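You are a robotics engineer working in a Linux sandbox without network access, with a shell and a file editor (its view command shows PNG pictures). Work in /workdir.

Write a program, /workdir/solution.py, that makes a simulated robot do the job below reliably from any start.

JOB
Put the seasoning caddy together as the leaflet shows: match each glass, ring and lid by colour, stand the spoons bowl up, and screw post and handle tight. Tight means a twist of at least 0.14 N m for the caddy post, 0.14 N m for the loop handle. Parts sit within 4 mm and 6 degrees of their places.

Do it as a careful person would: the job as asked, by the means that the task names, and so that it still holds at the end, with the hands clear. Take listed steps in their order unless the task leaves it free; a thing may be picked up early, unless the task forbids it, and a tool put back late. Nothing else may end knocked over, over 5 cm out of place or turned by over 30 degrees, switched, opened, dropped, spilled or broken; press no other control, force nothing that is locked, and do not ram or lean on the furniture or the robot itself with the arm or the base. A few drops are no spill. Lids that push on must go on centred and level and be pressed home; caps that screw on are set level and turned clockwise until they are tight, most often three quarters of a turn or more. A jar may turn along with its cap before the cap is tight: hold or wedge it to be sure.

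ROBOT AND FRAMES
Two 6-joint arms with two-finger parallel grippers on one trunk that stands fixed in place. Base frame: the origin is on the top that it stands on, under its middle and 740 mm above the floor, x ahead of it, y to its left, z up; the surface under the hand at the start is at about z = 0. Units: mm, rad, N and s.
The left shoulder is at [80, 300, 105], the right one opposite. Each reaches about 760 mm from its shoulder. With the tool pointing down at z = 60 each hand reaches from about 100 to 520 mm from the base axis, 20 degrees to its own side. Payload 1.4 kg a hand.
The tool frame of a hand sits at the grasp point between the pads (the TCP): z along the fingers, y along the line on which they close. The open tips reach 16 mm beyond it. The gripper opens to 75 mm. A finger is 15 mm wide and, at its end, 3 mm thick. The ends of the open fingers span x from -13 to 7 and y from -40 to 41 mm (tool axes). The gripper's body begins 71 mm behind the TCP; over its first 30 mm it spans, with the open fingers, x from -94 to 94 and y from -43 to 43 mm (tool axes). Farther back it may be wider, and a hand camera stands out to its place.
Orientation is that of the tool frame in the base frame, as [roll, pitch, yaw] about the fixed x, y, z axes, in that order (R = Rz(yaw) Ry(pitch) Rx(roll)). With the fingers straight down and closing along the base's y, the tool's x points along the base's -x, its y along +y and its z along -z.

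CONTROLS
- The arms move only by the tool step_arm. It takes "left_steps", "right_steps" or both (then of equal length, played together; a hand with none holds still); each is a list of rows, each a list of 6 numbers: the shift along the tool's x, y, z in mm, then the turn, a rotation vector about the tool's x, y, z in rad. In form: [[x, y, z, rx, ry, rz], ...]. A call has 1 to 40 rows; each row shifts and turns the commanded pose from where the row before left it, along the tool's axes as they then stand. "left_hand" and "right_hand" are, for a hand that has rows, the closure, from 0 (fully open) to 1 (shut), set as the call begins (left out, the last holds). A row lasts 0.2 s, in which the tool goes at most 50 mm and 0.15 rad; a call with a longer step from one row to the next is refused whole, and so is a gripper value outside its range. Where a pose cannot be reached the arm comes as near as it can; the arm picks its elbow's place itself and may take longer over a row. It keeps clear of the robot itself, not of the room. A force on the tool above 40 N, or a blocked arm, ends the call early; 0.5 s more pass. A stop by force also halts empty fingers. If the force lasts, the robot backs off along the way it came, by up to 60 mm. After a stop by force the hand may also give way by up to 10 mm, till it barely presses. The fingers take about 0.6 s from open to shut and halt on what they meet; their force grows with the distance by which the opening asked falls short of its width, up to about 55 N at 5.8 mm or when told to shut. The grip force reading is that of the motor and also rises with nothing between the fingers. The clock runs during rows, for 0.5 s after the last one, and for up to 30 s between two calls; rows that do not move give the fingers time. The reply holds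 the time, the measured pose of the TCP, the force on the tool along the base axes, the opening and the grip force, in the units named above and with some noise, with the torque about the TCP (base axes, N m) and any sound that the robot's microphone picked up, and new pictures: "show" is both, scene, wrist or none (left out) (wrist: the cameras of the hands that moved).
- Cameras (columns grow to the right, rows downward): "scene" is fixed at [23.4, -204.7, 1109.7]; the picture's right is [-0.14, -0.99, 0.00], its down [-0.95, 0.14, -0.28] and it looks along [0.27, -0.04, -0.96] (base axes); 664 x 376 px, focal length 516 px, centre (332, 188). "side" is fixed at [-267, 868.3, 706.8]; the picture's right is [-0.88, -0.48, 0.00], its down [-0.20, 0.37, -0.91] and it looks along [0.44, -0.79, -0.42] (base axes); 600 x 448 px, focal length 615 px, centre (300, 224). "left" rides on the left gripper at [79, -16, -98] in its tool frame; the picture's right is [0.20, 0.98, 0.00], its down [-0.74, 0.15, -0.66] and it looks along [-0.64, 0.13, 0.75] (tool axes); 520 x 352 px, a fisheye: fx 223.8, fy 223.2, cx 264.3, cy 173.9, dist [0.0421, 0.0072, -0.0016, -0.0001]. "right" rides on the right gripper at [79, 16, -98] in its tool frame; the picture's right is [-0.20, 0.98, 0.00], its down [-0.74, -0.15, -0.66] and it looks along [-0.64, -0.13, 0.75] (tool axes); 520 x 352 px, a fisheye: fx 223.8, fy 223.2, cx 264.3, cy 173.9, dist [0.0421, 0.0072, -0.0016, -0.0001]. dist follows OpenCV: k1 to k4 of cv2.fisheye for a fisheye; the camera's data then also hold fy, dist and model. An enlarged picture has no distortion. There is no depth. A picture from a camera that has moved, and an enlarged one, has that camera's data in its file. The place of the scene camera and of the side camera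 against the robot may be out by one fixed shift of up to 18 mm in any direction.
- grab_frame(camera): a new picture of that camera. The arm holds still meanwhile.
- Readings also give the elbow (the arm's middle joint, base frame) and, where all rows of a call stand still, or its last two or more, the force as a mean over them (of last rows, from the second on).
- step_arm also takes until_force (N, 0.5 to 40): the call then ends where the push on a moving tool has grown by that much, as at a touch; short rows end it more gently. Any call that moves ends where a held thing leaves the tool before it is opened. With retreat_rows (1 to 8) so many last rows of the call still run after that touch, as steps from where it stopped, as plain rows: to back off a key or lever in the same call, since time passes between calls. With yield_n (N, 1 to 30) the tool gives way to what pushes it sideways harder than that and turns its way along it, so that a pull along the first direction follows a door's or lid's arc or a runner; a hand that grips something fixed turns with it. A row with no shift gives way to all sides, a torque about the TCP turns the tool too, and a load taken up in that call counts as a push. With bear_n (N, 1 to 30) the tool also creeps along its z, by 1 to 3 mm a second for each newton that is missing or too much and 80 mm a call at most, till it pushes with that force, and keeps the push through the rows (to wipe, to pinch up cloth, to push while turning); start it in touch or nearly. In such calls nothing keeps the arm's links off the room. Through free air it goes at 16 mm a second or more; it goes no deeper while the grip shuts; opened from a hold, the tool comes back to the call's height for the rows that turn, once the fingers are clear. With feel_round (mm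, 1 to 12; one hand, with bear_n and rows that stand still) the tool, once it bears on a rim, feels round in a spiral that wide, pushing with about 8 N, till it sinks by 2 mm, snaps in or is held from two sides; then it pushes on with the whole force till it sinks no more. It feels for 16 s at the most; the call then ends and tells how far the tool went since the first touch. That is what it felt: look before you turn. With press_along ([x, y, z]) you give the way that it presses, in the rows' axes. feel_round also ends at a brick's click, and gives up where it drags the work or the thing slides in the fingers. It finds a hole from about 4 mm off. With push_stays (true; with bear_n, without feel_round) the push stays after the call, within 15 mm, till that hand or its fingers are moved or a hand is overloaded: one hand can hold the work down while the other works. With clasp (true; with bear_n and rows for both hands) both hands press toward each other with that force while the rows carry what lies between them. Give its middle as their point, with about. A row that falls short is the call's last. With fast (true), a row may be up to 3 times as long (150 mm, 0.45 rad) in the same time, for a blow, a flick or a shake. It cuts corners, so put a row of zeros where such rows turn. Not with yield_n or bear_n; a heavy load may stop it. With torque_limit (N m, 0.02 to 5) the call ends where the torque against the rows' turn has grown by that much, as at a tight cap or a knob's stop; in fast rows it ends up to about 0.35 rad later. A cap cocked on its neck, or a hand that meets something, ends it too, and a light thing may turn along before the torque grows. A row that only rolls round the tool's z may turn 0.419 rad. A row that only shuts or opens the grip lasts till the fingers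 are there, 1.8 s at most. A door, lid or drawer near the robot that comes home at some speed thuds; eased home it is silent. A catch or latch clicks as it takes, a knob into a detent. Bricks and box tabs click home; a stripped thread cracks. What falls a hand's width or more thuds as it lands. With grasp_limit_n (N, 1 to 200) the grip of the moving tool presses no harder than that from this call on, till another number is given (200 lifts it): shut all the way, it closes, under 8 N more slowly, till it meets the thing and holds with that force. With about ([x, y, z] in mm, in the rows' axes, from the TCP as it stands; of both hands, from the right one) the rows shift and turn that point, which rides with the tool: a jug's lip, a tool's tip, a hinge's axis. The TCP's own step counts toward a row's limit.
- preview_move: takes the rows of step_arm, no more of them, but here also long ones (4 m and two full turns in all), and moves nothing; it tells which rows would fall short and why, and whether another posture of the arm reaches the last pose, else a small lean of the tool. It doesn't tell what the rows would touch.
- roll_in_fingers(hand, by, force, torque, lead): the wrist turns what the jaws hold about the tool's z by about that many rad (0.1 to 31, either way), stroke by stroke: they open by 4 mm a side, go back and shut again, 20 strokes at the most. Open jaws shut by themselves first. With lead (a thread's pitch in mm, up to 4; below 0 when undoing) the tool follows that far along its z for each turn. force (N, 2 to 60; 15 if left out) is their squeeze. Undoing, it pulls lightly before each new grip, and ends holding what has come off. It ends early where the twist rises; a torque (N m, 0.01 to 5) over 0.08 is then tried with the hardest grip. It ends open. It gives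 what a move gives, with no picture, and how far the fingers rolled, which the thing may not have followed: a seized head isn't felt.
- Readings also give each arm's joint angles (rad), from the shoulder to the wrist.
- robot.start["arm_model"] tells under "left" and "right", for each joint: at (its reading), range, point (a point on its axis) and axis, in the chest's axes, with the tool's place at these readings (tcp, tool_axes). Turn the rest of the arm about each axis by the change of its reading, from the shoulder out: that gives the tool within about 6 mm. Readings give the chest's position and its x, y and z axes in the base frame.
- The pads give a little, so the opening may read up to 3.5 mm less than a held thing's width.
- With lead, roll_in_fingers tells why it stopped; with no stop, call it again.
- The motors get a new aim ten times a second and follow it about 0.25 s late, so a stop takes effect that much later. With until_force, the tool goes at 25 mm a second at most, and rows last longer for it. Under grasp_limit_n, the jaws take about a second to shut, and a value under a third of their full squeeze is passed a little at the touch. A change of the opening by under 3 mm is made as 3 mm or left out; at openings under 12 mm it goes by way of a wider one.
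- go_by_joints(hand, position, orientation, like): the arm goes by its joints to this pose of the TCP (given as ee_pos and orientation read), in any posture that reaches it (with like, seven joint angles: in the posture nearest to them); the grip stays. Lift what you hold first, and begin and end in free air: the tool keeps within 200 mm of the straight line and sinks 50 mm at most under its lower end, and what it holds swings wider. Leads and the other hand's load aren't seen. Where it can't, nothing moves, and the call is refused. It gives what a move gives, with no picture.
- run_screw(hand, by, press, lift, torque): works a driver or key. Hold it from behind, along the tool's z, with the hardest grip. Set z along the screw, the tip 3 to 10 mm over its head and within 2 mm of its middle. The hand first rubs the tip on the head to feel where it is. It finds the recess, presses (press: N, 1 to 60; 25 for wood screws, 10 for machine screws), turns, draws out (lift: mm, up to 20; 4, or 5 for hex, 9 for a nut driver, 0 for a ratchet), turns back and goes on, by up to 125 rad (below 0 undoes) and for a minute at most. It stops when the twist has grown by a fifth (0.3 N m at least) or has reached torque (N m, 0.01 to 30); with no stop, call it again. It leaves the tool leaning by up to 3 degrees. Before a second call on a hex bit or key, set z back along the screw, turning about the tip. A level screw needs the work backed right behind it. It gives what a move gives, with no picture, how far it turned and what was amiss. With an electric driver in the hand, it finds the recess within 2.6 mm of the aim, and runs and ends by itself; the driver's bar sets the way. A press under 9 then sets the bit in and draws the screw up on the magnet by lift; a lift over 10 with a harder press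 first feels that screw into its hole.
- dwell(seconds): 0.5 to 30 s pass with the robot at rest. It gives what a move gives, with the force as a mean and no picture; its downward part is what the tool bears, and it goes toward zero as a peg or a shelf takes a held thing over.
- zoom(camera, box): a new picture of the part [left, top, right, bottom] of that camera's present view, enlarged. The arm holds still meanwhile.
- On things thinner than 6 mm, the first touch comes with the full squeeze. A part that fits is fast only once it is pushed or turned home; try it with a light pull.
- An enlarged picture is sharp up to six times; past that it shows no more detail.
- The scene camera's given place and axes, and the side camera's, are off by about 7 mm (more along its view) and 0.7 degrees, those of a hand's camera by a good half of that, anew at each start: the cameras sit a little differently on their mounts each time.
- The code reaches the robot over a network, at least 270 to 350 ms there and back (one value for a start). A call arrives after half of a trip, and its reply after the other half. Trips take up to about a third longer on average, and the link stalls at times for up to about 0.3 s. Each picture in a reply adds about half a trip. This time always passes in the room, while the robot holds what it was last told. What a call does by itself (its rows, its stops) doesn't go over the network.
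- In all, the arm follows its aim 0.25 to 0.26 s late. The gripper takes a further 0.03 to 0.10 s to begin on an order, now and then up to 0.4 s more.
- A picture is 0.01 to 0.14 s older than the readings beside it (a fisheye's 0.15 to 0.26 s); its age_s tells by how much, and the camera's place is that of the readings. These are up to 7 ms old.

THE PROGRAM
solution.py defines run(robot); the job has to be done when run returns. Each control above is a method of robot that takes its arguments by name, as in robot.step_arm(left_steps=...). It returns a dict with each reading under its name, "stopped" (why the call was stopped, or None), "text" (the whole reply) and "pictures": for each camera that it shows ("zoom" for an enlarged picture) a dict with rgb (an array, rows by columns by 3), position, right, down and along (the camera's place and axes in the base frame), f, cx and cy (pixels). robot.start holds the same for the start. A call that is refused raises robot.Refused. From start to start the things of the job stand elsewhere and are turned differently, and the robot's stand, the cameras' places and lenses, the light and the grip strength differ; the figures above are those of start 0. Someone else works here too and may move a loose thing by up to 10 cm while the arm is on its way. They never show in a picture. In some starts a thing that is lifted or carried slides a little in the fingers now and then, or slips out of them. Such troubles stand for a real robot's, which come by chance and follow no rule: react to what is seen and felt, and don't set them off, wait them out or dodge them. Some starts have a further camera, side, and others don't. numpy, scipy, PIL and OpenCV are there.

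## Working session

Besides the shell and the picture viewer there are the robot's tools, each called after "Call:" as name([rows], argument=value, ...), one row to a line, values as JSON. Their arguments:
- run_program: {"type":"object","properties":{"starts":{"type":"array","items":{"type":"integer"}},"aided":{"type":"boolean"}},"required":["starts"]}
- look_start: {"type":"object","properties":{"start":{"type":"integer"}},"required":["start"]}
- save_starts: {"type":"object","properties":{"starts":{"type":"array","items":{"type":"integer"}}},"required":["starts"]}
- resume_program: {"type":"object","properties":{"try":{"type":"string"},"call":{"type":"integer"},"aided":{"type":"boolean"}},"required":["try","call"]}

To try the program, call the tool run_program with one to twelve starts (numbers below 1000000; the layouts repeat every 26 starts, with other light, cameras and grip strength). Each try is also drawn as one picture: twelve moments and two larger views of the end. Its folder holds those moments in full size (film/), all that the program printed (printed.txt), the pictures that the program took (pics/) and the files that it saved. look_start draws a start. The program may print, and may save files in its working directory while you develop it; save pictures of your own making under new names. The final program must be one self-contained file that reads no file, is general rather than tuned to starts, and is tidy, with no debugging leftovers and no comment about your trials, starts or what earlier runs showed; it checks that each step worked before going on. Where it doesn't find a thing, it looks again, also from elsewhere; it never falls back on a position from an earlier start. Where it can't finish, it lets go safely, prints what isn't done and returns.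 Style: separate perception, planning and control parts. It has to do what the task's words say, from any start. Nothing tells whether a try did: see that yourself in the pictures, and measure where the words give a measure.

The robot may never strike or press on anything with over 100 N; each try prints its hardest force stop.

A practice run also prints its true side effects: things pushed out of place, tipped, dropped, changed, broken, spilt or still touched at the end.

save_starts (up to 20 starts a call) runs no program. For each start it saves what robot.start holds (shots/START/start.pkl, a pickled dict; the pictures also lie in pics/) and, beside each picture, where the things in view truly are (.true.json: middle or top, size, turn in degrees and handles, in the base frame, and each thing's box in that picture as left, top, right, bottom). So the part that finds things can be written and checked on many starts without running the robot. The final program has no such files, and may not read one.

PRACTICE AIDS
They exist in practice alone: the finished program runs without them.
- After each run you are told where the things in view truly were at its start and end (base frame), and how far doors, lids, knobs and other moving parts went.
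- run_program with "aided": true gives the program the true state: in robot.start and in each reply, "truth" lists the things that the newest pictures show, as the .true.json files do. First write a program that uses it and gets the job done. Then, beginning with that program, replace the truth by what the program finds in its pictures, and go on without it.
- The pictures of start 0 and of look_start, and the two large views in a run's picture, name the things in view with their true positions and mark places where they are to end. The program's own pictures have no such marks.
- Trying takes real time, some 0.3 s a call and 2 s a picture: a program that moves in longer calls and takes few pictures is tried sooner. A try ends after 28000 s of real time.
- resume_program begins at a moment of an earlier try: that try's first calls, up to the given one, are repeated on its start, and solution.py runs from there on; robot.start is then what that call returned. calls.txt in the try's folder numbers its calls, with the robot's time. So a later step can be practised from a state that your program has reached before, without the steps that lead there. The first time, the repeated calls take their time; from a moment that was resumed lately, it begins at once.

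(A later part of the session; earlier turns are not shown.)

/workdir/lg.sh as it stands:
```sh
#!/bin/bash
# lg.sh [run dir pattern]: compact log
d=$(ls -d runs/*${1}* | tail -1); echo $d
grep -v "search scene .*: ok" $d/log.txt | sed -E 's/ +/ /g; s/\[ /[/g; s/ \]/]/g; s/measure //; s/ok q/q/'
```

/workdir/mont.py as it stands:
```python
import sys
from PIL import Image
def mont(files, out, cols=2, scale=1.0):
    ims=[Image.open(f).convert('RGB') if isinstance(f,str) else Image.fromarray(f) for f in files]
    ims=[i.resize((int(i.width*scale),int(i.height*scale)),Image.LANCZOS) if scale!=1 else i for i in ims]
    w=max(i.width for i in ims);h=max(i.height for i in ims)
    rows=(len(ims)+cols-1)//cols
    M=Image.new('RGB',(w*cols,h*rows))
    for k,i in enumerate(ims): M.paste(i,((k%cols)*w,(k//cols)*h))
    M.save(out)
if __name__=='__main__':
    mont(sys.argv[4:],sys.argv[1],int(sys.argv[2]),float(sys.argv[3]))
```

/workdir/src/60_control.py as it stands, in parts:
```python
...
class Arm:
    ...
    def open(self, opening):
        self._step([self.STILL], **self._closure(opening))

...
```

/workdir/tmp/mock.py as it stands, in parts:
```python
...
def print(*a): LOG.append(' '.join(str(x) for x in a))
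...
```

```bash
cd /workdir && ./lg.sh 019_start0 | sed -n '2,22p' | cut -c1-170; sed -n '12,20p' runs/019_start0/trace.txt | cut -c1-250; head -c 1200 runs/019_start0/calls.txt | cut -c1-200; echo; ./lg.sh 019_start0 | sed -n '/checkpoint 4/,/checkpoint 5/p' | grep -v "foot: q" | cut -c1-170
```

```text
== checkpoint 0 ring frame at call 9, clock 13.3, real 39
pick ring frame right Grip(height=43.5, width=27, direction=None, penalty=0.0) 35 20 7.2
 [11] right ring frame: q 0.91 d [2.7 30. 3.3] [0.4 0.4 4.4] m7 slant 0.0 T[405 66 26] y-92 t0 err[10.4 -8.8 -0.]
 [13] right ring frame: q 0.91 d [2.7 -0.6 1.4] [0.1 0.2 -0.] m5 slant 0.1 T[405 66 26] y-92 t0 err[4.2 -1. -0.]
grip error [3.42 0.81 3.86 0.01 0.01 0.]
 [15] TEXT stopped in row 1 (right hand): the held thing left the tool; the commanded pose is now the measured one
width 24.4 43.3
 [17] right ring frame: q 0.93 d [-3.3 -1.8 -0.6] [-0.1 -0.1 -6.9] m30 slant 0.5 T[401 66 74] y-98 t1 err[4.8 -1.7 -1.3]
 [19] right foot: q 0.91 d [-4.5 -3.3 -3.1] [-0.8 -0.4 0.4] m11 slant 0.1 T[305 -187 40] y-81 t0 err[5.1 -3.1 -0.]
 [19] right ring frame: q 0.93 d [-0.2 -0.1 0.1] [0. -0. -0.1] m0 slant 0.7 T[311 -183 132] y-93 t1 err[5. -2. 0.1]
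offset [6.03 5.27 90.1] slant 0.7 force [1.0, 0.4, -0.2]
 [22] right foot: q 0.91 d [-0.9 0.7 0.3] [-0.3 -0.2 0.1] m3 slant 0.1 T[305 -187 40] y-81 t0 err[3.2 -1.1 -0.]
 [22] right ring frame: q 0.93 d [0.1 0.1 0.] [0.2 -0.2 -0.1] m0 slant 0.3 T[304 -188 110] y-92 t1 err[3.6 -0.4 -0.2]
offset [-0.71 -0.09 67.79] slant 0.3 force [-0.1, -0.3, -1.7]
 [23] TEXT stopped in row 16 (right hand): the force on the tool changed by as much as was asked; the commanded pose now lies on the row's line, as far along as the tool 
 [24] right foot: q 0.96 d [-1. 1.1 0.] [-0.1 -0.2 0.1] m3 slant 0.1 T[305 -187 40] y-81 t0 err[2. 0.2 -0.]
 [24] right ring frame: q 0.93 d [0.1 -0.2 0.1] [-0.2 -0.2 -0.2] m2 slant 0.5 T[305 -187 43] y-92 t1 err[2.4 0.6 -1.1]
offset [0.24 0.6 -0.06] slant 0.5 force [-1.0, 0.1, -0.3]
pressed to -0.1
 [28] right foot: q 0.93 d [0.9 -0.7 0.8] [-0. -0.1 -0.1] m2 slant 0.0 T[305 -187 40] y-81 t0 err[1.6 0.6 -0.]
 [28] right ring frame: q 0.94 d [1.3 -0.6 -0.4] [-0.7 -0.5 -0.2] m2 slant 0.1 T[305 -186 42] y-92 t0 err[1.7 -0.4 -0.2]
12 step_arm clock 34.6 dt 4.7 real 3.6 cpu 0.3 right rows 15 {} pos [403.1  67.4  80.9] lag [ 21.15  39.91 -76.27] F [0.4, 1.0, 0.0] M [0.01, 0.02, 0.03] open 49.0
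13 zoom clock 34.6 dt 0.0 real 1.6 cpu 0.0 right
14 step_arm clock 37.2 dt 2.6 real 1.8 cpu 0.3 right rows 5 {'until_force': 12} pos [403.5  66.7  56.4] lag [  0.75  -0.68 -24.1 ] F [1.8, 1.7, -0.8] M [0.0, 0.0, -0.02] open 49.0
15 step_arm clock 39.1 dt 1.9 real 2.1 cpu 0.0 right rows 1 {'grasp_limit_n': 45, 'right_hand': 1.0} pos [406.   70.1  63.7] lag [0.5  3.01 3.96] F [-0.3, -0.9, 0.3] M [0.06, 0.02, 0.0] open 24.4
16 step_arm clock 41.2 dt 2.1 real 2.7 cpu 0.0 right rows 6 {} pos [404.9  68.2 111.7] lag [-0.6   1.11 51.96] F [-0.6, -1.3, -2.6] M [0.01, -0.02, -0.03] open 24.4
17 zoom clock 41.2 dt 0.0 real 2.1 cpu 0.0 right
18 step_arm clock 46.1 dt 4.9 real 6.3 cpu 0.4 right rows 16 {} pos [ 316.7 -180.4  167. ] lag [ -88.81 -249.98   55.9 ] F [1.0, 0.4, -0.2] M [-0.01, -0.02, -0.02] open 24.4
19 zoom clock 46.1 dt 0.0 real 1.9 cpu 0.0 right
20 step_arm clock 50.4 dt 4.3 real 6.3 cpu 0.5 right rows 12 {} pos [ 311.  -184.2  143.3] lag [ -6.87  -1.59 -26.21] F [0.5, 0.1, -1.6] M [-0.03, 0.03, 0.01] open 24.4
1 6.8 s step_arm
2 7.1 s zoom
3 13.3 s step_arm
4 13.6 s zoom
5 14.2 s grab_frame
6 14.7 s zoom
7 15.3 s zoom
8 15.8 s zoom
9 16.3 s zoom
10 29.9 s step_arm
11 30.2 s zoom
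12 34.6 s step_arm
13 34.9 s zoom
14 37.2 s step_arm
15 39.1 s step_arm
16 41.2 s step_arm
17 41.5 s zoom
18 46.1 s step_arm
19 46.5 s zoom
20 50.4 s step_arm
21 53.1 s step_arm
22 53.5 s zoom
23 58.6 s step_arm
24 59.0 s zoom
25 60.7 s step_arm
26 62.0 s step_arm
27 63.7 s step_arm
28 64.0 s zoom
29 71.4 s step_arm
30 76.9 s step_arm
31 77.3 s zoom
32 81.5 s step_arm
33 84.1 s step_arm
34 84.4 s zoom
35 88.0 s step_arm
36 89.0 s step_arm
37 90.7 s step_arm
38 92.7 s step_arm
39 93.1 s zoom
40 100.3 s step_arm
41 100.7 s zoom
42 104.4 s step_arm
43 107.1 s step_arm
44 107.4 s zoom
45 111.0 s step_arm
46 113.6 s step_arm
47 114.0 s zoom
48 117.6 s step_arm
49 120.3 s step_arm
50 120.6 s zoom
51 124.2 s step_arm
52 126.9 s step_arm
53 127.3 s zoom
54 130.3 s step_arm
55 130.7 s zoom
56 136.1 s step_arm
57 138.3 s step_arm
58 138.7 s zoom
59 140.7 s step_arm
60 142.7 s step_arm
61 143.1 s zoom
62 153.1 s step_arm
63 158.9 s step_arm
64 159.3 s zoom
65 163.5 s step_arm
66 166.2 s step_arm
67 166.5 s zoom
68 170.1 s s

== checkpoint 4 green glass at call 159, clock 383.7, real 653
pick green glass right Grip(height=58, width=54, direction=None, penalty=0.0) 11 15 4.5
 [161] right green glass: q 0.84 d [0.4 -2.5 1.2] [-0.5 -0. 0.1] m4 slant 0.0 T[228 -355 38] y-103 t0 err[-2. -2.6 0.]
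 [164] right green glass: q 0.84 d [-0.7 1.1 -0.8] [-0.4 0.1 0.] m4 slant 0.1 T[228 -355 38] y-103 t0 err[-1.9 -1.5 0.]
grip error [-0.56 -1.4 -1.25 -0. 0.02 -0.02]
width 55.2 34.7
 [168] right green glass: q 0.86 d [-0.7 -0.2 -0.9] [-0.3 0.2 -0.] m1 slant 1.7 T[227 -356 82] y-102 t2 err[-1.3 -0.8 -0.5]
 [171] right ring frame: q 0.80 d [0.4 3.1 0.2] [0.5 0.5 -0.1] m5 slant 0.4 T[296 -175 42] y-100 t0 err[1.5 -1.7 -1.2]
 [171] right green glass: q 0.84 d [0.1 -0.2 0.2] [-0.1 -0.1 -0.] m0 slant 1.8 T[257 -121 110] y-22 t2 err[4. -2.2 -0.4]
offset [-11.89 13.37 56.55] slant 1.8 force [0.6, 1.2, -1.8]
 [174] right ring frame: q 0.65 0.64 d [-0.3 0.4 -0.2] [0.2 0.5 -0.1] m1 slant 0.5 T[296 -175 42] y-100 t0 err[1.7 -1.5 -1.2]
 [174] right green glass: q 0.84 d [-0.2 0. 0.] [0.1 -0. 0.] m0 slant 1.3 T[271 -134 93] y-21 t2 err[3.8 -2.2 -0.9]
offset [1.78 0.48 38.93] slant 1.3 force [0.8, -0.3, -2.2]
 [177] right ring frame: q 0.58 0.58 d [0.1 -0.9 -0.1] [0.1 0.4 -0.2] m1 slant 0.5 T[296 -175 42] y-100 t0 err[1.7 -1.5 -1.3]
 [177] right green glass: q 0.81 d [-0.1 -0. 0.1] [0. -0.1 0.] m0 slant 1.4 T[271 -133 95] y-21 t2 err[3.9 -2.1 -0.8]
offset [1.9 1.65 41.02] slant 1.4 force [-0.4, -0.1, -1.9]
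 [179] right ring frame: q 0.65 0.65 d [0.2 -0. 0.5] [0.1 0.3 -0.] m0 slant 0.5 T[296 -175 42] y-100 t0 err[1.7 -1.5 -1.2]
 [179] right green glass: q 0.83 d [-0.1 0.1 -0.1] [0. -0. 0.] m0 slant 1.5 T[272 -134 95] y-21 t2 err[4. -1.7 -0.2]
offset [2.91 0.96 41.57] slant 1.5 force [-0.9, -0.2, -2.2]
 [181] right ring frame: q 0.68 0.68 d [-0.3 0.5 0.2] [0.2 0.2 0.1] m0 slant 0.5 T[296 -175 42] y-100 t0 err[1.7 -1.5 -1.2]
 [181] right green glass: q 0.84 d [-0.1 -0.1 0.2] [0. -0. 0.] m0 slant 1.5 T[271 -134 93] y-21 t2 err[3.7 -1.6 -0.3]
offset [1.56 1.02 39.53] slant 1.5 force [-0.2, 0.0, -2.2]
 [182] TEXT stopped in row 10 (right hand): the force on the tool changed by as much as was asked; the commanded pose now lies on the row's line, as far along as the tool
 [183] right ring frame: q 0.67 0.67 d [-0.4 0.1 -0.] [0. 0.1 0.] m0 slant 0.6 T[296 -175 42] y-100 t0 err[1.7 -1.5 -1.2]
 [183] right green glass: q 0.84 d [-0.1 0.2 0.1] [0.1 -0.3 0.] m0 slant 1.3 T[270 -135 55] y-21 t2 err[3. -1.5 -0.8]
offset [0.07 0.11 0.92] slant 1.3 force [0.6, -0.3, -0.5]
pressed to 0.9
 [187] right ring frame: q 0.69 0.69 d [0. 0.2 0.] [-0. 0.1 0.1] m0 slant 0.6 T[296 -175 42] y-100 t0 err[1.7 -1.5 -1.2]
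 [187] right green glass: q 0.77 d [3.6 1.5 -0.5] [-0.4 -2.2 -3.] m6 slant 1.5 T[270 -136 54] y-20 t0 err[2.5 -2. 0.4]
offset [-3.72 -1.67 1.12] slant 1.5 force [-0.8, -0.3, -0.3]
pick green glass left Grip(height=58, width=54, direction=None, penalty=0.0) -84 30 4.8
 [190] left ring frame: q 0.83 d [-4.9 -5.1 3.] [-1.2 -0. 2.9] m18 slant 0.4 T[296 -175 42] y-100 t0 err[-1.3 -3.4 -1.]
 [190] left green glass: q 0.72 d [3.5 4.4 -0.1] [-0.8 0.7 -3.8] m9 slant 0.8 T[270 -136 54] y-20 t0 err[-0.4 -0.5 -0.]
 [193] left ring frame: q 0.89 d [0.6 -2.2 -0.1] [0.1 0.4 4.5] m6 slant 0.5 T[296 -175 42] y-100 t0 err[-0.7 -3.6 -1.]
 [193] left green glass: q 0.81 d [3.4 3.4 -0.9] [-0.5 0.1 -3.4] m6 slant 0.7 T[270 -136 54] y-20 t0 err[0.1 -0.9 -0.3]
grip error [-1.47 0.85 -0.1 -0. -0.01 -0.01]
width 55.4 33.1
 [198] left green glass: q 0.73 d [-1.2 -1.6 -1.2] [0.5 1.3 -0.4] m6 slant 1.3 T[268 -134 95] y-20 t1 err[0.7 -1. -1.7]
 [200] left ring frame: q 0.83 d [-0.8 -1.1 0.1] [0.1 0.3 3.9] m4 slant 0.5 T[296 -175 42] y-100 t0 err[-0.9 -3.4 -1.]
 [200] left green glass: q 0.78 d [-0.1 -0.1 -0.1] [0.1 0.1 -0.] m0 slant 1.5 T[264 -119 102] y-17 t2 err[2. -1.4 -1.8]
offset [-5.03 21.23 47.49] slant 1.5 force [0.2, 0.4, -1.5]
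 [203] left ring frame: q 0.87 d [1.3 0.4 -0.6] [0.1 0.1 0.1] m2 slant 0.4 T[296 -175 42] y-100 t0 err[0.6 -5. -1.3]
 [203] left green glass: q 0.75 d [-0.8 2.2 0.1] [0.9 -1.7 -0.2] m5 slant 2.9 T[267 -139 94] y-17 t4 err[2.1 -2.4 -1.7]
offset [-3.01 1.98 39.71] slant 2.9 force [1.8, -0.7, -2.1]
 [206] left ring frame: q 0.86 d [0.6 0.4 -0.2] [-0. 0.1 0.1] m1 slant 0.5 T[296 -175 42] y-100 t0 err[0.9 -5.3 -1.2]
 [206] left green glass: q 0.75 d [0.1 -0.4 0.] [-0.1 0.3 0.] m0 slant 0.8 T[270 -141 99] y-17 t1 err[2.5 -2.6 -1.4]
offset [0.5 -0.93 44.93] slant 0.8 force [0.2, -0.1, -2.0]
 [207] TEXT stopped in row 11 (left hand): the force on the tool changed by as much as was asked; the commanded pose now lies on the row's line, as far along as the tool 
 [208] left ring frame: q 0.90 d [-1.7 0.1 -0.4] [0.1 0.1 -0.1] m3 slant 0.7 T[296 -175 42] y-100 t0 err[0.8 -6.1 -1.]
 [208] left green glass: q 0.77 d [0.6 -2.3 0.2] [-0.8 1.8 0.1] m4 slant 0.7 T[269 -139 54] y-17 t0 err[1.8 -3.1 -1.6]
offset [-0.65 -0.01 -0.24] slant 0.7 force [-1.0, 1.3, -0.7]
pressed to -0.2
 [212] left ring frame: q 0.86 d [-0.2 -1.5 0.7] [-0.1 -0.1 -0.1] m1 slant 0.6 T[296 -175 42] y-100 t0 err[1.2 -6.1 -1.1]
 [212] left green glass: q 0.70 d [1.6 -2.8 0.2] [-1.1 1.4 0.] m7 slant 0.4 T[269 -138 54] y-17 t0 err[1.1 -1.8 0.3]
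offset [-1.66 2.66 1.67] slant 0.4 force [0.0, 1.6, 0.6]
== checkpoint 5 red glass at call 212, clock 508.3, real 873
```

```bash
cd /workdir && R=runs/019_start0; python3 mont.py tmp/m.png 3 0.8 $R/v0174.jpg $R/v0187.jpg $R/v0190.jpg $R/v0193.jpg $R/v0208.jpg $R/v0212.jpg; python3 -c "
from PIL import Image;print(Image.open('$R/v0174.jpg').size)"
```

```text
(520, 520)
```

View /workdir/tmp/m.png

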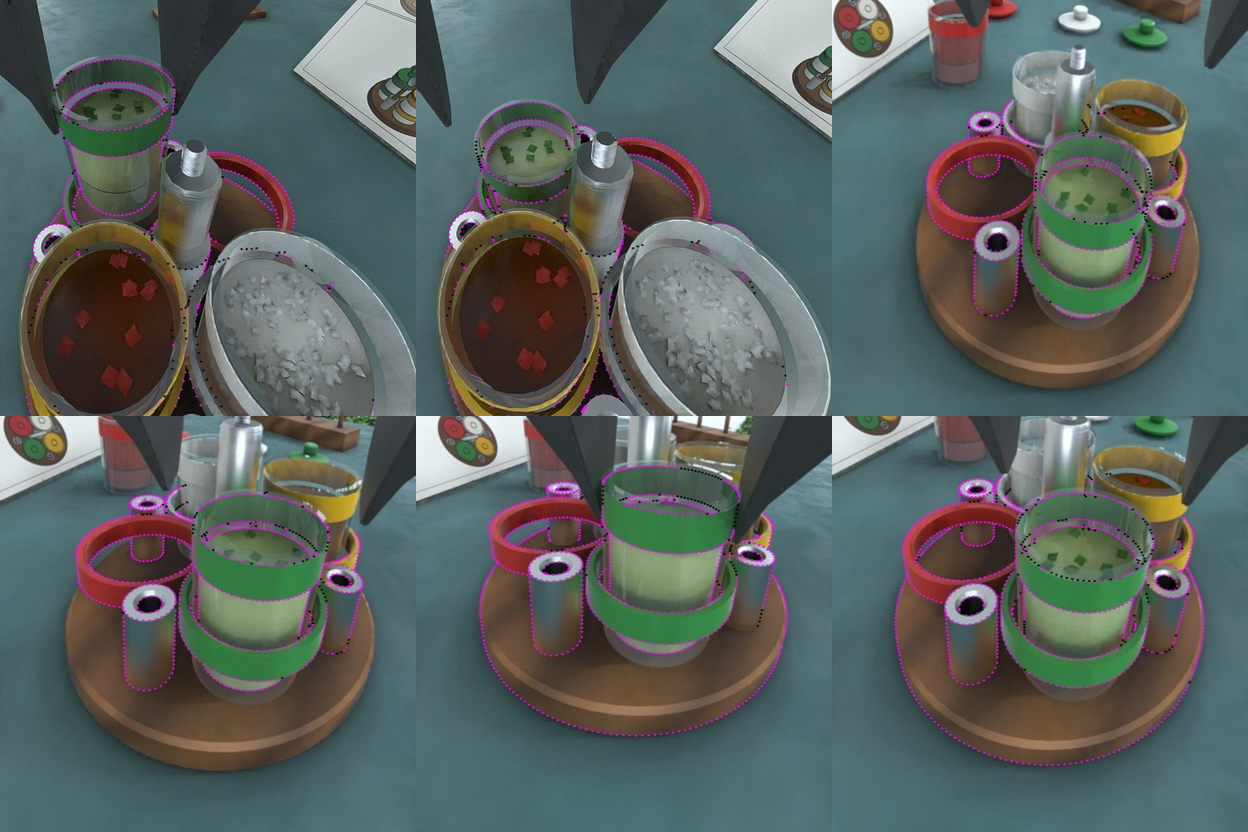

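```bash
cd /workdir && ./lg.sh 019_start0 | sed -n '/checkpoint 5/,/checkpoint 6/p' | grep -E "TEXT|pick|Trouble" | cut -c1-200; ./lg.sh 019_start0 | sed -n '/checkpoint 6/,/\[300\]/p' | cut -c1-170
```

```text
pick red glass right Grip(height=58, width=54, direction=None, penalty=0.0) 0 10 5.1
 [216] TEXT right hand out of reach, approached as far as the arm can: row 1 (row 1: joint 4 at its end (1 is at the shoulder); short by 7.0 mm and 0.035 rad)
Trouble: the right arm was stopped: out of reach.
pick red glass right Grip(height=58, width=54, direction=None, penalty=0.0) -50 10 5.8
 [239] TEXT stopped in row 11 (right hand): the force on the tool changed by as much as was asked; the commanded pose now lies on the row's line, as far along as the tool got
== checkpoint 6 yellow lid at call 244, clock 581.8, real 1007
pick yellow lid right Grip(height=22, width=19, direction=None, penalty=0.0) 80 15 5.5
 [246] right yellow lid: q 0.94 d [0.6 5.4 3.5] [0.9 0.2 0.1] m25 slant 0.0 T[114 22 15] y-107 t0 err[5.7 -0.5 -0.5]
 [248] right yellow lid: q 0.94 d [-0.6 -0.5 1.] [0.1 0.6 -0.1] m5 slant 0.1 T[114 22 15] y-107 t0 err[6. -0.8 -0.5]
grip error [-0.57 0.59 0.59 -0.01 -0. -0.]
width 17.6 26.6
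 [253] right yellow lid: q 0.97 d [-0.2 -1.2 0.6] [0.1 -0. 0.] m1 slant 1.5 T[115 20 54] y-107 t1 err[6.9 -0.2 0.4]
 [255] right ring frame: q 0.83 d [-2.5 -4.6 -5.3] [-0.5 0.4 0.1] m19 slant 0.4 T[296 -175 42] y-100 t0 err[2.2 -3.1 -1.2]
 [255] right yellow glass: q 0.74 d [0.9 0. 0.2] [0.1 -0.3 0.4] m1 slant 0.4 T[259 -203 54] y-145 t0 err[0.7 -2.4 0.2]
 [255] right yellow lid: q 0.93 d [-0.3 -0.1 0.3] [-0. 0.1 0.] m0 slant 0.7 T[246 -209 137] y-167 t1 err[3.6 -1.4 -2.3]
offset [-10.22 -5.09 35.09] slant 0.7 force [0.9, -0.4, 0.5]
 [258] right ring frame: q 0.85 d [-0.3 1.6 -1.6] [-0.1 0. 0.3] m6 slant 0.3 T[296 -175 42] y-100 t0 err[2.1 -1.6 -1.5]
 [258] right yellow glass: q 0.78 d [0.8 0.3 0.1] [0.4 -0.2 0.2] m1 slant 0.4 T[259 -203 54] y-145 t0 err[1. -1. -0.1]
 [258] right yellow lid: q 0.95 d [-0.1 0. 0.1] [0.1 0. 0.] m0 slant 0.8 T[258 -206 113] y-167 t0 err[3.1 0.2 -2.4]
offset [0.95 -2.07 11.23] slant 0.8 force [0.3, 0.7, -0.4]
 [260] right ring frame: q 0.87 d [0.3 -0.5 -0.6] [-0.1 0.1 -0.1] m1 slant 0.3 T[296 -175 42] y-100 t0 err[2.5 -1.5 -1.6]
 [260] right yellow glass: q 0.75 d [0.5 0.1 0.4] [0.4 -0.1 0.2] m1 slant 0.3 T[259 -203 54] y-145 t0 err[1.2 -0.9 -0.1]
 [260] right yellow lid: q 0.91 d [-0.1 -0. 0.1] [0. 0.1 0.] m0 slant 0.7 T[257 -203 113] y-167 t0 err[3.7 -0.2 -1.5]
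offset [0.39 0.58 12.04] slant 0.7 force [0.4, 0.0, -0.2]
 [261] TEXT stopped in row 7 (right hand): the force on the tool changed by as much as was asked; the commanded pose now lies on the row's line, as far along as the tool 
 [262] right ring frame: q 0.84 d [0.3 -0.4 -0.6] [-0.1 0.1 -0.1] m1 slant 0.3 T[296 -175 42] y-100 t0 err[2.7 -1.5 -1.6]
 [262] right yellow glass: q 0.89 d [0.4 -0. 0.4] [0.4 -0.2 0.2] m1 slant 0.3 T[259 -203 54] y-145 t0 err[1.2 -1. 0.]
 [262] right yellow lid: q 0.93 d [-0.6 -0.4 0.4] [-1.3 -0.1 -0.1] m3 slant 1.0 T[259 -203 100] y-167 t1 err[3. -0.3 -1.4]
offset [1.62 0.44 -0.99] slant 1.0 force [-0.4, -0.2, -0.2]
pressed to -1.0
 [265] right ring frame: q 0.84 d [0.1 0.3 -0.4] [-0. 0.1 0.1] m0 slant 0.4 T[296 -175 42] y-100 t0 err[2.7 -1.6 -1.6]
 [265] right yellow glass: q 0.79 d [0.2 0.3 -0.1] [-0.2 0.3 -0.2] m0 slant 0.3 T[259 -203 54] y-145 t0 err[1.3 -1. 0.1]
 [265] right yellow lid: q 0.92 d [1.7 0.2 0.1] [0.8 -0.3 0.5] m1 slant 0.6 T[259 -203 100] y-167 t0 err[2.5 -0.3 -1.7]
offset [1.22 0.42 -1.34] slant 0.6 force [-0.5, -0.7, -1.2]
== checkpoint 7 white lid at call 265, clock 626.0, real 1084
pick white lid right Grip(height=22, width=19, direction=None, penalty=0.0) -29 15 5.5
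 [267] right white lid: q 0.98 d [-0.2 -2.1 -2.] [-0.4 0.5 0.] m7 slant 0.1 T[386 -477 15] y-60 t0 err[-5.6 -4.1 -0.5]
 [270] right white lid: q 0.99 d [1.2 1.1 -2.] [-0.7 0.6 0.2] m20 slant 0.2 T[386 -477 15] y-60 t0 err[-4.3 -3. -0.6]
grip error [-2.25 -0.09 -1.85 -0. -0. -0.]
width 17.6 27.3
 [274] right white lid: q 0.91 d [0.4 -1. -0.7] [-1.2 1. -0.3] m8 slant 2.3 T[385 -478 51] y-60 t2 err[-3.7 -1.5 -0.5]
 [276] right ring frame: q 0.71 d [-0.2 0.9 0.9] [-0.1 -0.1 0.2] m1 slant 0.4 T[296 -175 42] y-100 t0 err[1.4 -1. -1.2]
 [276] right white glass: q 0.73 d [0.3 -1.3 1.] [0.5 -0.3 -0.4] m3 slant 0.3 T[322 -215 54] y-94 t0 err[-0.5 0.2 0.6]
 [276] right white lid: q 0.95 d [0.3 0.1 -0.3] [-0.1 0. -0.] m0 slant 1.0 T[334 -231 131] y-20 t1 err[0.8 -0.1 -1.4]
offset [13.11 -16.28 29.5] slant 1.0 force [0.9, -0.5, 0.4]
 [278] right ring frame: q 0.76 d [0.3 -0.1 -0.2] [-0.2 -0. -0.1] m0 slant 0.3 T[296 -175 42] y-100 t0 err[1.5 -1. -1.1]
 [278] right white glass: q 0.74 d [0.1 -0.6 0.7] [0.2 -0.6 -0.2] m1 slant 0.3 T[322 -215 54] y-94 t0 err[-0.4 0.1 0.7]
 [278] right white lid: q 0.84 d [0.2 0.1 -0.3] [-0. -0. -0.] m0 slant 0.8 T[321 -214 113] y-20 t1 err[1.9 -1. -1.2]
offset [1.23 0.04 11.56] slant 0.8 force [0.5, -0.9, -0.3]
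 [281] right ring frame: q 0.74 d [-0. 0.5 -0.4] [-0.2 -0. 0.1] m1 slant 0.3 T[296 -175 42] y-100 t0 err[1.5 -1. -1.]
 [281] right white glass: q 0.74 d [0.6 -0.3 0.9] [0.2 -1. 0.3] m3 slant 0.4 T[322 -215 54] y-94 t0 err[-0.5 0. 0.8]
 [281] right white lid: q 0.90 d [0.1 0. -0.2] [0.1 0. 0.] m0 slant 0.8 T[322 -215 113] y-20 t1 err[1.6 -0.1 -1.3]
offset [2.09 0.02 11.37] slant 0.8 force [0.2, 0.9, 0.6]
 [283] right ring frame: q 0.75 d [0.2 -0.1 -0.3] [-0.2 0.1 -0.1] m0 slant 0.3 T[296 -175 42] y-100 t0 err[1.5 -1. -1.]
 [283] right white glass: q 0.74 d [0.3 -0.5 0.7] [0.2 -0.6 0.] m2 slant 0.5 T[322 -215 54] y-94 t0 err[-0.5 -0.1 0.9]
 [283] right white lid: q 0.92 d [0.1 0.1 -0.2] [0. -0. 0.] m0 slant 0.6 T[321 -215 115] y-20 t0 err[1.5 -0.3 -1.7]
offset [1.04 -0.08 12.84] slant 0.6 force [-0.6, -0.1, -0.7]
 [284] TEXT stopped in row 7 (right hand): the force on the tool changed by as much as was asked; the commanded pose now lies on the row's line, as far along as the tool 
 [285] right ring frame: q 0.77 d [-0.6 0.7 -0.4] [-0.1 0.1 0.1] m1 slant 0.3 T[296 -175 42] y-100 t0 err[1.4 -1. -1.]
 [285] right white glass: q 0.91 d [-0.5 0.2 -0.2] [0. 0.3 -0.2] m0 slant 0.5 T[322 -215 54] y-94 t0 err[-0.5 -0. 0.9]
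 [285] right white lid: q 0.85 d [-0.2 0. 0.] [0.5 0.7 0.] m1 slant 0.5 T[321 -215 100] y-20 t0 err[1.8 -0.3 -1.9]
offset [1.68 -0.02 -2.33] slant 0.5 force [-0.2, 0.0, 0.6]
pressed to -2.3
 [288] right ring frame: q 0.74 d [1.1 -0.6 -0.1] [-0.1 0.1 -0.1] m2 slant 0.4 T[296 -175 42] y-100 t0 err[1.3 -0.9 -1.]
 [288] right white glass: q 0.60 0.72 d [-3.2 -0.8 8.5] [-0. 0.2 -4.8] m7 slant 0.5 T[322 -215 54] y-94 t0 err[-5.4 -1.6 6.5]
 [288] right white lid: q 0.97 d [5.2 1.9 -6.1] [0.8 1.1 6.2] m19 slant 2.4 T[321 -215 100] y-20 t0 err[0.8 -1. -2.5]
offset [-0.99 -0.96 -5.87] slant 2.4 force [-0.8, -0.9, -1.1]
pick white lid right Grip(height=22, width=19, direction=None, penalty=0.0) 28 15 7.8
 [290] right white glass: q 0.76 d [-2.1 -1.6 5.] [0.8 -1.8 -3.1] m15 slant 0.8 T[322 -215 54] y-94 t0 err[-4.8 -1.4 6.4]
 [290] right white lid: q 0.83 d [3.3 1.9 -2.2] [0.2 0.1 3.2] m5 slant 1.6 T[321 -215 100] y-20 t0 err[-1.5 -0.9 -1.8]
 [292] right white glass: q 0.58 0.59 d [-0.7 -1.5 0.5] [1. -1.3 -1.5] m0 slant 1.2 T[322 -215 54] y-94 t0 err[-4.6 -4.8 5.9]
 [292] right white lid: q 0.97 d [2.6 0.9 -2.9] [-0.2 -0.3 4.9] m9 slant 1.4 T[321 -215 100] y-20 t0 err[0.1 -5.1 -3.2]
grip error [-0.89 -0.81 -1.81 -0. 0.01 0.]
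width 17.6 27.1
 [296] right white lid: q 0.79 d [0.5 0.5 -1.4] [0.1 -0.5 0.] m2 slant 1.5 T[321 -216 145] y-21 t1 err[1.4 -4.7 -3.9]
 [298] right ring frame: q 0.67 0.66 d [-4.5 -0.2 -4.5] [0.4 1.6 5.3] m10 slant 0.3 T[296 -175 42] y-100 t0 err[3.6 -5.7 -0.7]
 [298] right white glass: q 0.63 d [1.4 -0.5 -2.5] [0.1 0.1 2.1] m7 slant 1.8 T[322 -215 54] y-94 t0 err[-1.8 -7.2 6.3]
 [298] right white lid: q 0.87 d [0.3 0.1 -0.3] [-0. -0. -0.] m0 slant 0.4 T[327 -232 141] y-19 t0 err[1.9 -6. -2.1]
offset [9.49 -15.42 33.13] slant 0.4 force [0.6, 1.2, 0.6]
 [301] right ring frame: q 0.77 d [-0.4 1.8 -0.7] [0.1 0.2 0.3] m3 slant 0.6 T[296 -175 42] y-100 t0 err[2. -5.1 -1.3]
 [301] right white glass: q 0.80 d [0.8 0.9 -2.4] [-0.2 -0.4 -0.] m8 slant 2.0 T[322 -215 54] y-94 t0 err[-1.1 -6.4 5.8]
 [301] right white lid: q 0.88 d [0.2 0. -0.3] [-0. 0. -0.] m0 slant 0.5 T[319 -218 120] y-18 t0 err[2. -5. -1.4]
offset [0.92 -1.06 13.37] slant 0.5 force [-0.8, -0.4, 0.1]
 [304] right ring frame: q 0.76 d [0.7 -0.2 0.] [0.1 0. -0.1] m1 slant 0.5 T[296 -175 42] y-100 t0 err[2.6 -5.6 -1.]
 [304] right white glass: q 0.71 d [0.8 -0. -1.9] [-0.2 0.1 0.4] m5 slant 2.0 T[322 -215 54] y-94 t0 err[-0.5 -6.8 5.4]
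 [304] right white lid: q 0.92 d [0.2 0. -0.2] [-0.1 0. -0.] m0 slant 0.8 T[319 -216 118] y-18 t0 err[2.3 -6. -0.6]
offset [0.61 0.26 12.52] slant 0.8 force [-0.9, -1.7, -1.0]
 [305] TEXT stopped in row 8 (right hand): the force on the tool changed by as much as was asked; the commanded pose now lies on the row's line, as far along as the tool 
 [306] right ring frame: q 0.78 d [-0. 0.1 -0.3] [0. 0. -0.] m0 slant 0.5 T[296 -175 42] y-100 t0 err[3. -5.9 -1.]
 [306] right white glass: q 0.65 d [-0.2 -0. 3.] [0.7 -1. 0.3] m14 slant 2.9 T[322 -215 54] y-94 t0 err[-2. -7. 7.1]
 [306] right white lid: q 0.69 0.72 d [-0.6 -0.5 0.1] [0.5 2.4 0.] m0 slant 1.2 T[321 -215 100] y-20 t1 err[2.3 -5.7 -1.8]
offset [4.91 2.13 -8.37] slant 1.2 force [-0.8, 0.6, -0.2]
pressed to -8.4
 [310] right ring frame: q 0.71 d [-0.3 -0.6 -1.1] [0.1 0.9 0.1] m3 slant 0.5 T[296 -175 42] y-100 t0 err[2.4 -5.8 -0.9]
 [310] right white glass: q 0.66 d [0.7 -0.4 1.8] [-0.3 0.1 0.5] m4 slant 2.6 T[322 -215 54] y-94 t0 err[-2.2 -6.6 7.8]
 [310] right white lid: q 0.75 1.00 d [0. -1.2 -0.8] [-0.5 0.4 -1.] m0 slant 2.1 T[323 -214 100] y-20 t0 err[1. -6.3 -1.9]
offset [5.77 2.3 -9.13] slant 2.1 force [-0.1, 0.7, -0.6]
pick white lid right Grip(height=22, width=19, direction=None, penalty=0.0) 67 10 13.7
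 [312] right white glass: q 0.64 d [2.7 0.8 3.7] [0.9 1.1 1.8] m17 slant 2.5 T[322 -215 54] y-94 t0 err[0.4 -6.2 9.1]
 [312] right white lid: q 0.83 d [-3.9 -0.5 0.7] [-0.2 -0.1 -1.] m4 slant 2.5 T[323 -214 100] y-20 t0 err[0.7 -6.6 -0.5]
 [315] right white glass: q 0.59 0.55 d [1.5 0.1 -0.8] [1.3 1.1 4.1] m4 slant 3.7 T[322 -215 54] y-94 t0 err[0.4 -7.1 8.6]
 [315] right white lid: q 0.95 d [-0.9 0.8 -2.1] [-0.6 2.9 0.4] m8 slant 1.3 T[323 -214 100] y-20 t0 err[2.1 -4.5 -2.]
grip error [-0.88 -0.66 -1.19 0.01 -0.03 -0.01]
width 17.8 27.8
 [319] right white lid: q 0.76 d [-1. -0.1 -0.9] [1.7 1.2 0.3] m12 slant 0.8 T[323 -215 143] y-19 t0 err[3.9 -4.1 -2.7]
 [321] right ring frame: q 0.65 0.65 d [2.9 0.3 -2.1] [-0.8 0.6 -5.1] m7 slant 0.7 T[296 -175 42] y-100 t0 err[1.9 -4.6 -0.6]
 [321] right white glass: q 0.54 0.70 d [-1. -1.4 -7.3] [-3.3 0.8 -0.6] m6 slant 0.7 T[322 -214 54] y-94 t0 err[0.7 -5.5 4.1]
 [321] right white lid: q 0.90 d [-0. -0. 0.] [0.1 0.1 0.] m0 slant 1.6 T[330 -231 141] y-61 t2 err[3. -4.8 0.9]
offset [10.66 -15.66 38.29] slant 1.6 force [0.6, 0.9, 0.8]
 [324] right ring frame: q 0.72 d [0.7 2.1 3.5] [0. -2.3 0.4] m7 slant 1.0 T[296 -175 42] y-100 t0 err[1.2 -3.1 -1.3]
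 [324] right white glass: q 0.80 d [0.4 1.4 -0.3] [0.3 -1. 0.4] m3 slant 0.9 T[322 -214 54] y-94 t0 err[-3.4 -4.6 1.8]
 [324] right white lid: q 0.85 d [0. -0. -0.] [-0. 0. -0.] m0 slant 0.7 T[321 -216 115] y-62 t1 err[-0.3 -3.6 -2.2]
offset [2. -0.42 11.45] slant 0.7 force [0.9, -0.2, 0.6]
 [326] right ring frame: q 0.77 d [-0.2 0.2 0.5] [-0.1 -0.1 -0.] m0 slant 1.4 T[296 -175 42] y-100 t0 err[-0.8 -2.5 -1.4]
 [326] right white glass: q 0.72 d [0.7 0.7 -0.4] [0.4 -0.7 0.6] m1 slant 0.9 T[322 -214 54] y-94 t0 err[-5.2 -4.7 1.]
 [326] right white lid: q 0.95 d [0. -0.1 0.] [-0.1 0. -0.] m0 slant 0.6 T[320 -216 116] y-62 t2 err[-2.5 -4. -3.]
offset [0.81 -0.69 12.49] slant 0.6 force [-0.9, -1.9, -0.9]
 [327] TEXT stopped in row 8 (right hand): the force on the tool changed by as much as was asked; the commanded pose now lies on the row's line, as far along as the tool 
 [328] right ring frame: q 0.79 d [0. -0.3 -0.1] [-0. -0.1 0.1] m0 slant 1.6 T[296 -175 42] y-100 t0 err[-2.1 -3.3 -1.9]
 [328] right white glass: q 0.65 d [-0.8 0.3 0.5] [-0. 0. -0.4] m1 slant 0.9 T[322 -214 54] y-94 t0 err[-5.5 -5.1 0.9]
 [328] right white lid: q 0.83 d [-1.3 -0.4 0.2] [-0.5 3.3 0.] m9 slant 1.4 T[321 -215 100] y-62 t0 err[-2. -4.4 -3.5]
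offset [2.08 0.15 -3.92] slant 1.4 force [0.3, -1.4, 1.7]
pressed to -3.9
 [332] right ring frame: q 0.72 d [0.2 -0.6 0.3] [0. 0. -0.1] m1 slant 1.8 T[296 -175 42] y-100 t0 err[-2.6 -2.9 -2.]
 [332] right white glass: q 0.63 d [0.3 -0.2 1.1] [0.4 -0.7 0.1] m2 slant 1.2 T[322 -215 54] y-94 t0 err[-5.5 -3.8 1.2]
 [332] right white lid: q 0.95 d [-0. 0.7 0.4] [0.2 0.6 0.2] m0 slant 1.7 T[322 -215 100] y-62 t0 err[-2. -4.2 -3.7]
offset [3.17 0.45 -4.38] slant 1.7 force [-0.9, 0.5, -1.1]
pick white lid left Grip(height=22, width=19, direction=None, penalty=0.0) -63 45 9.8
 [334] TEXT left hand out of reach, approached as far as the arm can: row 2 (row 2: joint 4 at its end (1 is at the shoulder); short by 5.0 mm and 0.0 rad)
Trouble: the left arm was stopped: out of reach.
 [335] TEXT left hand out of reach, approached as far as the arm can: row 1 (row 1: joint 4 at its end (1 is at the shoulder); short by 23.0 mm and 0.035 rad)
Trouble: the left arm was stopped: out of reach.
 [344] scene foot: q 0.96 d [0.3 3.9 0.4] [-0.7 2. 1.] m6 slant 0.6 T[295 -176 40] y-89 t0 err[1.4 -3.6 -0.]
 [344] scene spoon rack: q 0.98 d [0.7 -1.6 -3.9] [0.3 2.3 0.] m5 slant 0.0 
 [344] scene stand: q 0.85 d [-0.5 -0.8 -0.8] [-0.9 -1.1 -0.1] m2 slant 0.1 
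 [344] scene leaflet: q 0.84 d [-3.7 0.6 6.5] [-0.1 -0. -0.] m4 slant 0.0 
 [344] scene red lid: q 1.00 d [-0. -0. -0.] [0.9 1. 0.] m1 slant 0.0 T[505 -460 15] y-60 t0 err[-6. -7.5 -0.5]
 [344] scene green lid: q 1.00 d [-0. -0.1 -0.2] [1.1 0.9 0.] m1 slant 0.0 T[296 -481 15] y-80 t0 err[-6.6 -1.7 -0.5]
pick white lid right Grip(height=22, width=19, direction=None, penalty=0.0) -2 15 9.8
 [346] right white glass: q 0.63 d [0.5 1.2 6.5] [0. -3. -0.4] m37 slant 2.6 T[322 -215 54] y-94 t0 err[-7.5 -1.4 4.4]
 [346] right white lid: q 0.89 d [-1. -0.8 -3.2] [1.1 2.5 -2.4] m16 slant 1.8 T[322 -215 100] y-62 t0 err[-5.4 -2. -3.]
 [348] right white glass: q 0.61 d [0.2 -0.2 3.8] [-0.4 -0.2 0.1] m8 slant 1.1 T[322 -215 54] y-94 t0 err[-9.5 -2.3 4.2]
 [348] right white lid: q 0.91 d [1.3 -1.6 -3.] [0.3 0.3 -0.1] m8 slant 1.8 T[322 -215 100] y-62 t0 err[-5.2 -4.2 -4.3]
grip error [0.44 0.03 0.84 -0.01 -0.01 0.]
width 17.6 27.5
 [352] right white lid: q 0.83 d [0.9 -0. -1.] [-0.1 -0. -0.] m1 slant 1.8 T[319 -215 140] y-61 t1 err[-3.3 -4.6 -4.7]
 [354] right ring frame: q 0.70 0.71 d [-2.1 -0.7 -2.7] [0.7 1.1 2.8] m1 slant 1.4 T[296 -175 42] y-100 t0 err[-3.3 -2.8 -2.1]
 [354] right white glass: q 0.60 0.79 d [-2.4 0.2 -5.2] [-0.5 3.6 -0.6] m2 slant 1.8 T[322 -215 54] y-94 t0 err[-5.8 -3.4 1.1]
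 [354] right white lid: q 0.90 d [0.2 0.1 -0.2] [0. 0.1 0.] m0 slant 2.1 T[323 -232 141] y-35 t3 err[-0.5 -3.1 -3.]
offset [5.92 -15.96 37.51] slant 2.1 force [0.3, -0.6, 0.1]
 [357] right ring frame: q 0.78 d [1.2 0.5 0.6] [-0.5 -2. 1.6] m8 slant 1.9 T[296 -175 42] y-100 t0 err[-2.4 -1. -2.5]
 [357] right white glass: q 0.65 d [0.5 0.7 -0.7] [0.3 -1. 0.4] m3 slant 1.3 T[322 -215 54] y-94 t0 err[-6.4 -2.5 0.7]
 [357] right white lid: q 0.90 d [0.2 0.1 -0.1] [-0. -0.1 -0.] m0 slant 0.8 T[322 -216 115] y-36 t2 err[-3. -2.8 -3.4]
offset [3.02 -0.6 11.49] slant 0.8 force [0.4, -0.2, -0.2]
 [360] right ring frame: q 0.78 d [0.2 -0.1 0.4] [-0.1 -0.3 0.1] m1 slant 1.8 T[296 -175 42] y-100 t0 err[-2.9 -1.7 -2.6]
 [360] right white glass: q 0.71 d [0.2 0.2 -0.1] [0.2 -0.5 0.2] m1 slant 1.2 T[322 -215 54] y-94 t0 err[-6.6 -2.8 0.3]
 [360] right white lid: q 0.90 d [0.2 0.1 -0.1] [-0. -0.1 -0.] m0 slant 1.0 T[319 -215 115] y-36 t2 err[-2.1 -2.8 -3.4]
offset [1.35 0.65 11.84] slant 1.0 force [0.9, -0.2, 0.0]
 [363] right ring frame: q 0.75 d [0.2 -0.4 0.2] [-0.1 -0.2 0.] m0 slant 1.8 T[296 -175 42] y-100 t0 err[-3.1 -1.9 -2.9]
 [363] right white glass: q 0.72 d [0.4 0. -0.3] [0.2 -0.3 0.2] m0 slant 1.2 T[322 -215 54] y-94 t0 err[-6.6 -2.8 0.]
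 [363] right white lid: q 0.87 d [0.1 0. -0.1] [-0. -0. -0.] m0 slant 0.9 T[319 -215 115] y-35 t2 err[-1.9 -3.3 -3.6]
offset [1.43 0.16 11.87] slant 0.9 force [1.2, -0.4, -0.5]
 [365] right ring frame: q 0.76 d [0.2 -0.3 -0.2] [-0.1 -0. -0.] m0 slant 1.8 T[296 -175 42] y-100 t0 err[-3. -1.9 -3.]
 [365] right white glass: q 0.70 d [0.5 -0. -0.] [0.3 -0.5 0.3] m1 slant 1.1 T[322 -215 54] y-94 t0 err[-6.6 -2.8 -0.1]
 [365] right white lid: q 0.87 d [0.1 0.1 -0.1] [-0. -0. -0.] m0 slant 0.9 T[319 -215 116] y-35 t2 err[-2.6 -3.4 -4.2]
offset [0.87 0.09 12.36] slant 0.9 force [0.1, -0.6, -0.4]
 [366] TEXT stopped in row 8 (right hand): the force on the tool changed by as much as was asked; the commanded pose now lies on the row's line, as far along as the tool 
 [367] right ring frame: q 0.77 d [-0.1 0.1 0.3] [0. -0.1 0.1] m0 slant 1.8 T[296 -175 42] y-100 t0 err[-3.1 -1.8 -2.8]
 [367] right white glass: q 0.70 d [-0.2 0.2 0.7] [0.4 -0.7 -0.1] m2 slant 1.2 T[322 -214 54] y-94 t0 err[-6.9 -3.7 0.]
 [367] right white lid: q 0.90 d [-1.1 -0.4 0.2] [0.7 3.1 0.1] m8 slant 1.7 T[321 -214 100] y-35 t0 err[-2.6 -2.9 -4.1]
offset [2.61 1.36 -3.6] slant 1.7 force [-1.0, -0.3, 0.8]
pressed to -3.6
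 [371] right ring frame: q 0.75 d [0. -0.5 0.1] [-0. 0.1 -0.2] m0 slant 2.0 T[296 -175 42] y-100 t0 err[-3.4 -1.7 -2.8]
 [371] right white glass: q 0.77 d [0.4 -0.1 0.4] [0.3 -0.3 0.3] m1 slant 1.3 T[322 -214 54] y-94 t0 err[-7. -3.5 0.1]
 [371] right white lid: q 0.93 d [0.4 -0.1 -0.3] [0.3 0.3 0.1] m0 slant 2.1 T[323 -214 100] y-35 t0 err[-3.7 -2.6 -4.2]
offset [3.59 1.71 -3.85] slant 2.1 force [-0.8, -0.1, -1.5]
pick white lid right Grip(height=22, width=19, direction=None, penalty=0.0) 58 40 10.5
 [373] right white glass: q 0.80 d [-0.3 -0. -0.1] [0.6 0.8 -0.2] m2 slant 1.3 T[322 -214 54] y-94 t0 err[-7.3 -3.6 1.6]
 [373] right white lid: q 0.88 d [0.1 2.3 -0.1] [-0.2 0. 1.] m3 slant 2.0 T[323 -214 100] y-35 t0 err[-4. -2.4 -2.5]
 [375] right white glass: q 0.71 d [-0.7 0.1 -1.9] [-0.1 1. 0.2] m4 slant 1.4 T[322 -214 54] y-94 t0 err[-5.7 -3.1 0.7]
 [375] right white lid: q 0.89 d [1.3 2.7 -0.4] [-0.1 -0. 2.1] m3 slant 1.7 T[323 -214 100] y-35 t0 err[-2.1 0.3 -2.3]
grip error [-0.83 -1.63 -1.67 0. -0.02 -0.01]
width 17.9 27.3
 [379] right white lid: q 0.72 0.73 d [-1.1 -0.9 0.1] [0.9 0.6 1.] m1 slant 0.5 T[322 -214 141] y-34 t1 err[0.3 -1.4 -1.9]
 [381] right ring frame: q 0.83 d [0.4 1.2 1.3] [0.3 -0.2 -1.9] m2 slant 1.7 T[296 -175 42] y-100 t0 err[-2.4 0.4 -2.]
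 [381] right white glass: q 0.80 d [-1.9 -0.8 -1.3] [-0.3 0.8 -1.8] m4 slant 1.8 T[322 -214 54] y-94 t0 err[-5.2 -2. -0.7]
 [381] right white lid: q 0.90 d [-0. 0.1 -0.] [0. 0.1 0.] m0 slant 0.6 T[329 -231 134] y-68 t2 err[-0.7 -1.7 -2.6]
offset [10.73 -16.02 32.54] slant 0.6 force [0.1, -1.1, 0.5]
 [384] right ring frame: q 0.81 d [0.7 -1.6 0.6] [0.3 -0.4 -0.1] m4 slant 1.6 T[296 -175 42] y-100 t0 err[-0.1 0.1 -1.]
 [384] right white glass: q 0.71 d [-1. -0.4 -0.9] [0.1 0.4 -1.1] m2 slant 1.6 T[322 -214 54] y-94 t0 err[-3.8 -1.1 -0.3]
 [384] right white lid: q 0.86 d [0.1 -0. -0.1] [-0.1 0. -0.] m0 slant 1.0 T[320 -214 114] y-68 t2 err[0.7 -0.8 -1.9]
offset [1.98 1.08 12.96] slant 1.0 force [0.2, -0.4, 0.1]
 [386] right ring frame: q 0.81 d [-0.5 0.6 0.3] [0.1 -0.2 0.3] m1 slant 1.6 T[296 -175 42] y-100 t0 err[-0.4 0.5 -1.]
 [386] right white glass: q 0.74 d [-0.5 0.3 -0.5] [-0.1 -0. -0.3] m1 slant 1.6 T[322 -214 54] y-94 t0 err[-4. -0.9 -0.6]
 [386] right white lid: q 0.85 d [-0.4 -0.2 -0.] [-0.5 0.9 -0.] m1 slant 0.6 T[319 -215 113] y-70 t1 err[0.3 -0.2 -1.6]
offset [0.74 0.35 12.43] slant 0.6 force [0.0, 0.7, 0.5]
 [387] TEXT stopped in row 9 (right hand): the force on the tool changed by as much as was asked; the commanded pose now lies on the row's line, as far along as the tool 
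 [388] right ring frame: q 0.83 d [0. 0. 0.2] [0. -0.1 0.2] m0 slant 1.5 T[296 -175 42] y-100 t0 err[-0.4 0.9 -0.9]
 [388] right white glass: q 0.74 d [2.4 1.6 1.2] [-1.8 1.3 2.9] m15 slant 3.5 T[325 -212 56] y-96 t4 err[-4. -0.5 -1.9]
 [388] right white lid: q 0.56 0.79 d [-3.7 -1.3 0.8] [-3. 9.2 1.] m3 slant 4.9 T[328 -210 101] y-73 t5 err[0.7 -0.3 -2.4]
offset [4.67 1.62 -0.86] slant 4.9 force [-0.8, 0.4, 0.3]
pressed to -0.9
 [392] right ring frame: q 0.77 d [-0.1 -0.8 -0.1] [1. -0.4 -2.6] m4 slant 1.9 T[296 -175 42] y-100 t0 err[-0.2 1.8 -0.8]
 [392] right white glass: q 0.35 0.48 d [0.5 -0.7 4.8] [4.5 -5.1 -1.4] m4 slant 2.7 T[321 -215 54] y-99 t0 err[-6.5 -0.2 2.2]
 [392] right white lid: NO q 0.31 0.43 d [-17.7 -9.9 1.5] [-5.5 1.6 -20.5] m5 slant 4.7 T[321 -215 100] y-76 t0 err[5. 3.2 4.9]
Trouble: the white lid is not seen where it should be.
Traceback (most recent call last):
 File "solution.py", line 2219, in run
 checkpoint(f'{k} {step.part.name}');job.perform(step);step.done=True
 ~~~~~~~~~~~^^^^^^
 File "solution.py", line 2106, in perform
 raise Trouble(f"the {step.part.name} could not be fitted")
<run_path>.Trouble: the white lid could not be fitted

real time 1478
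```

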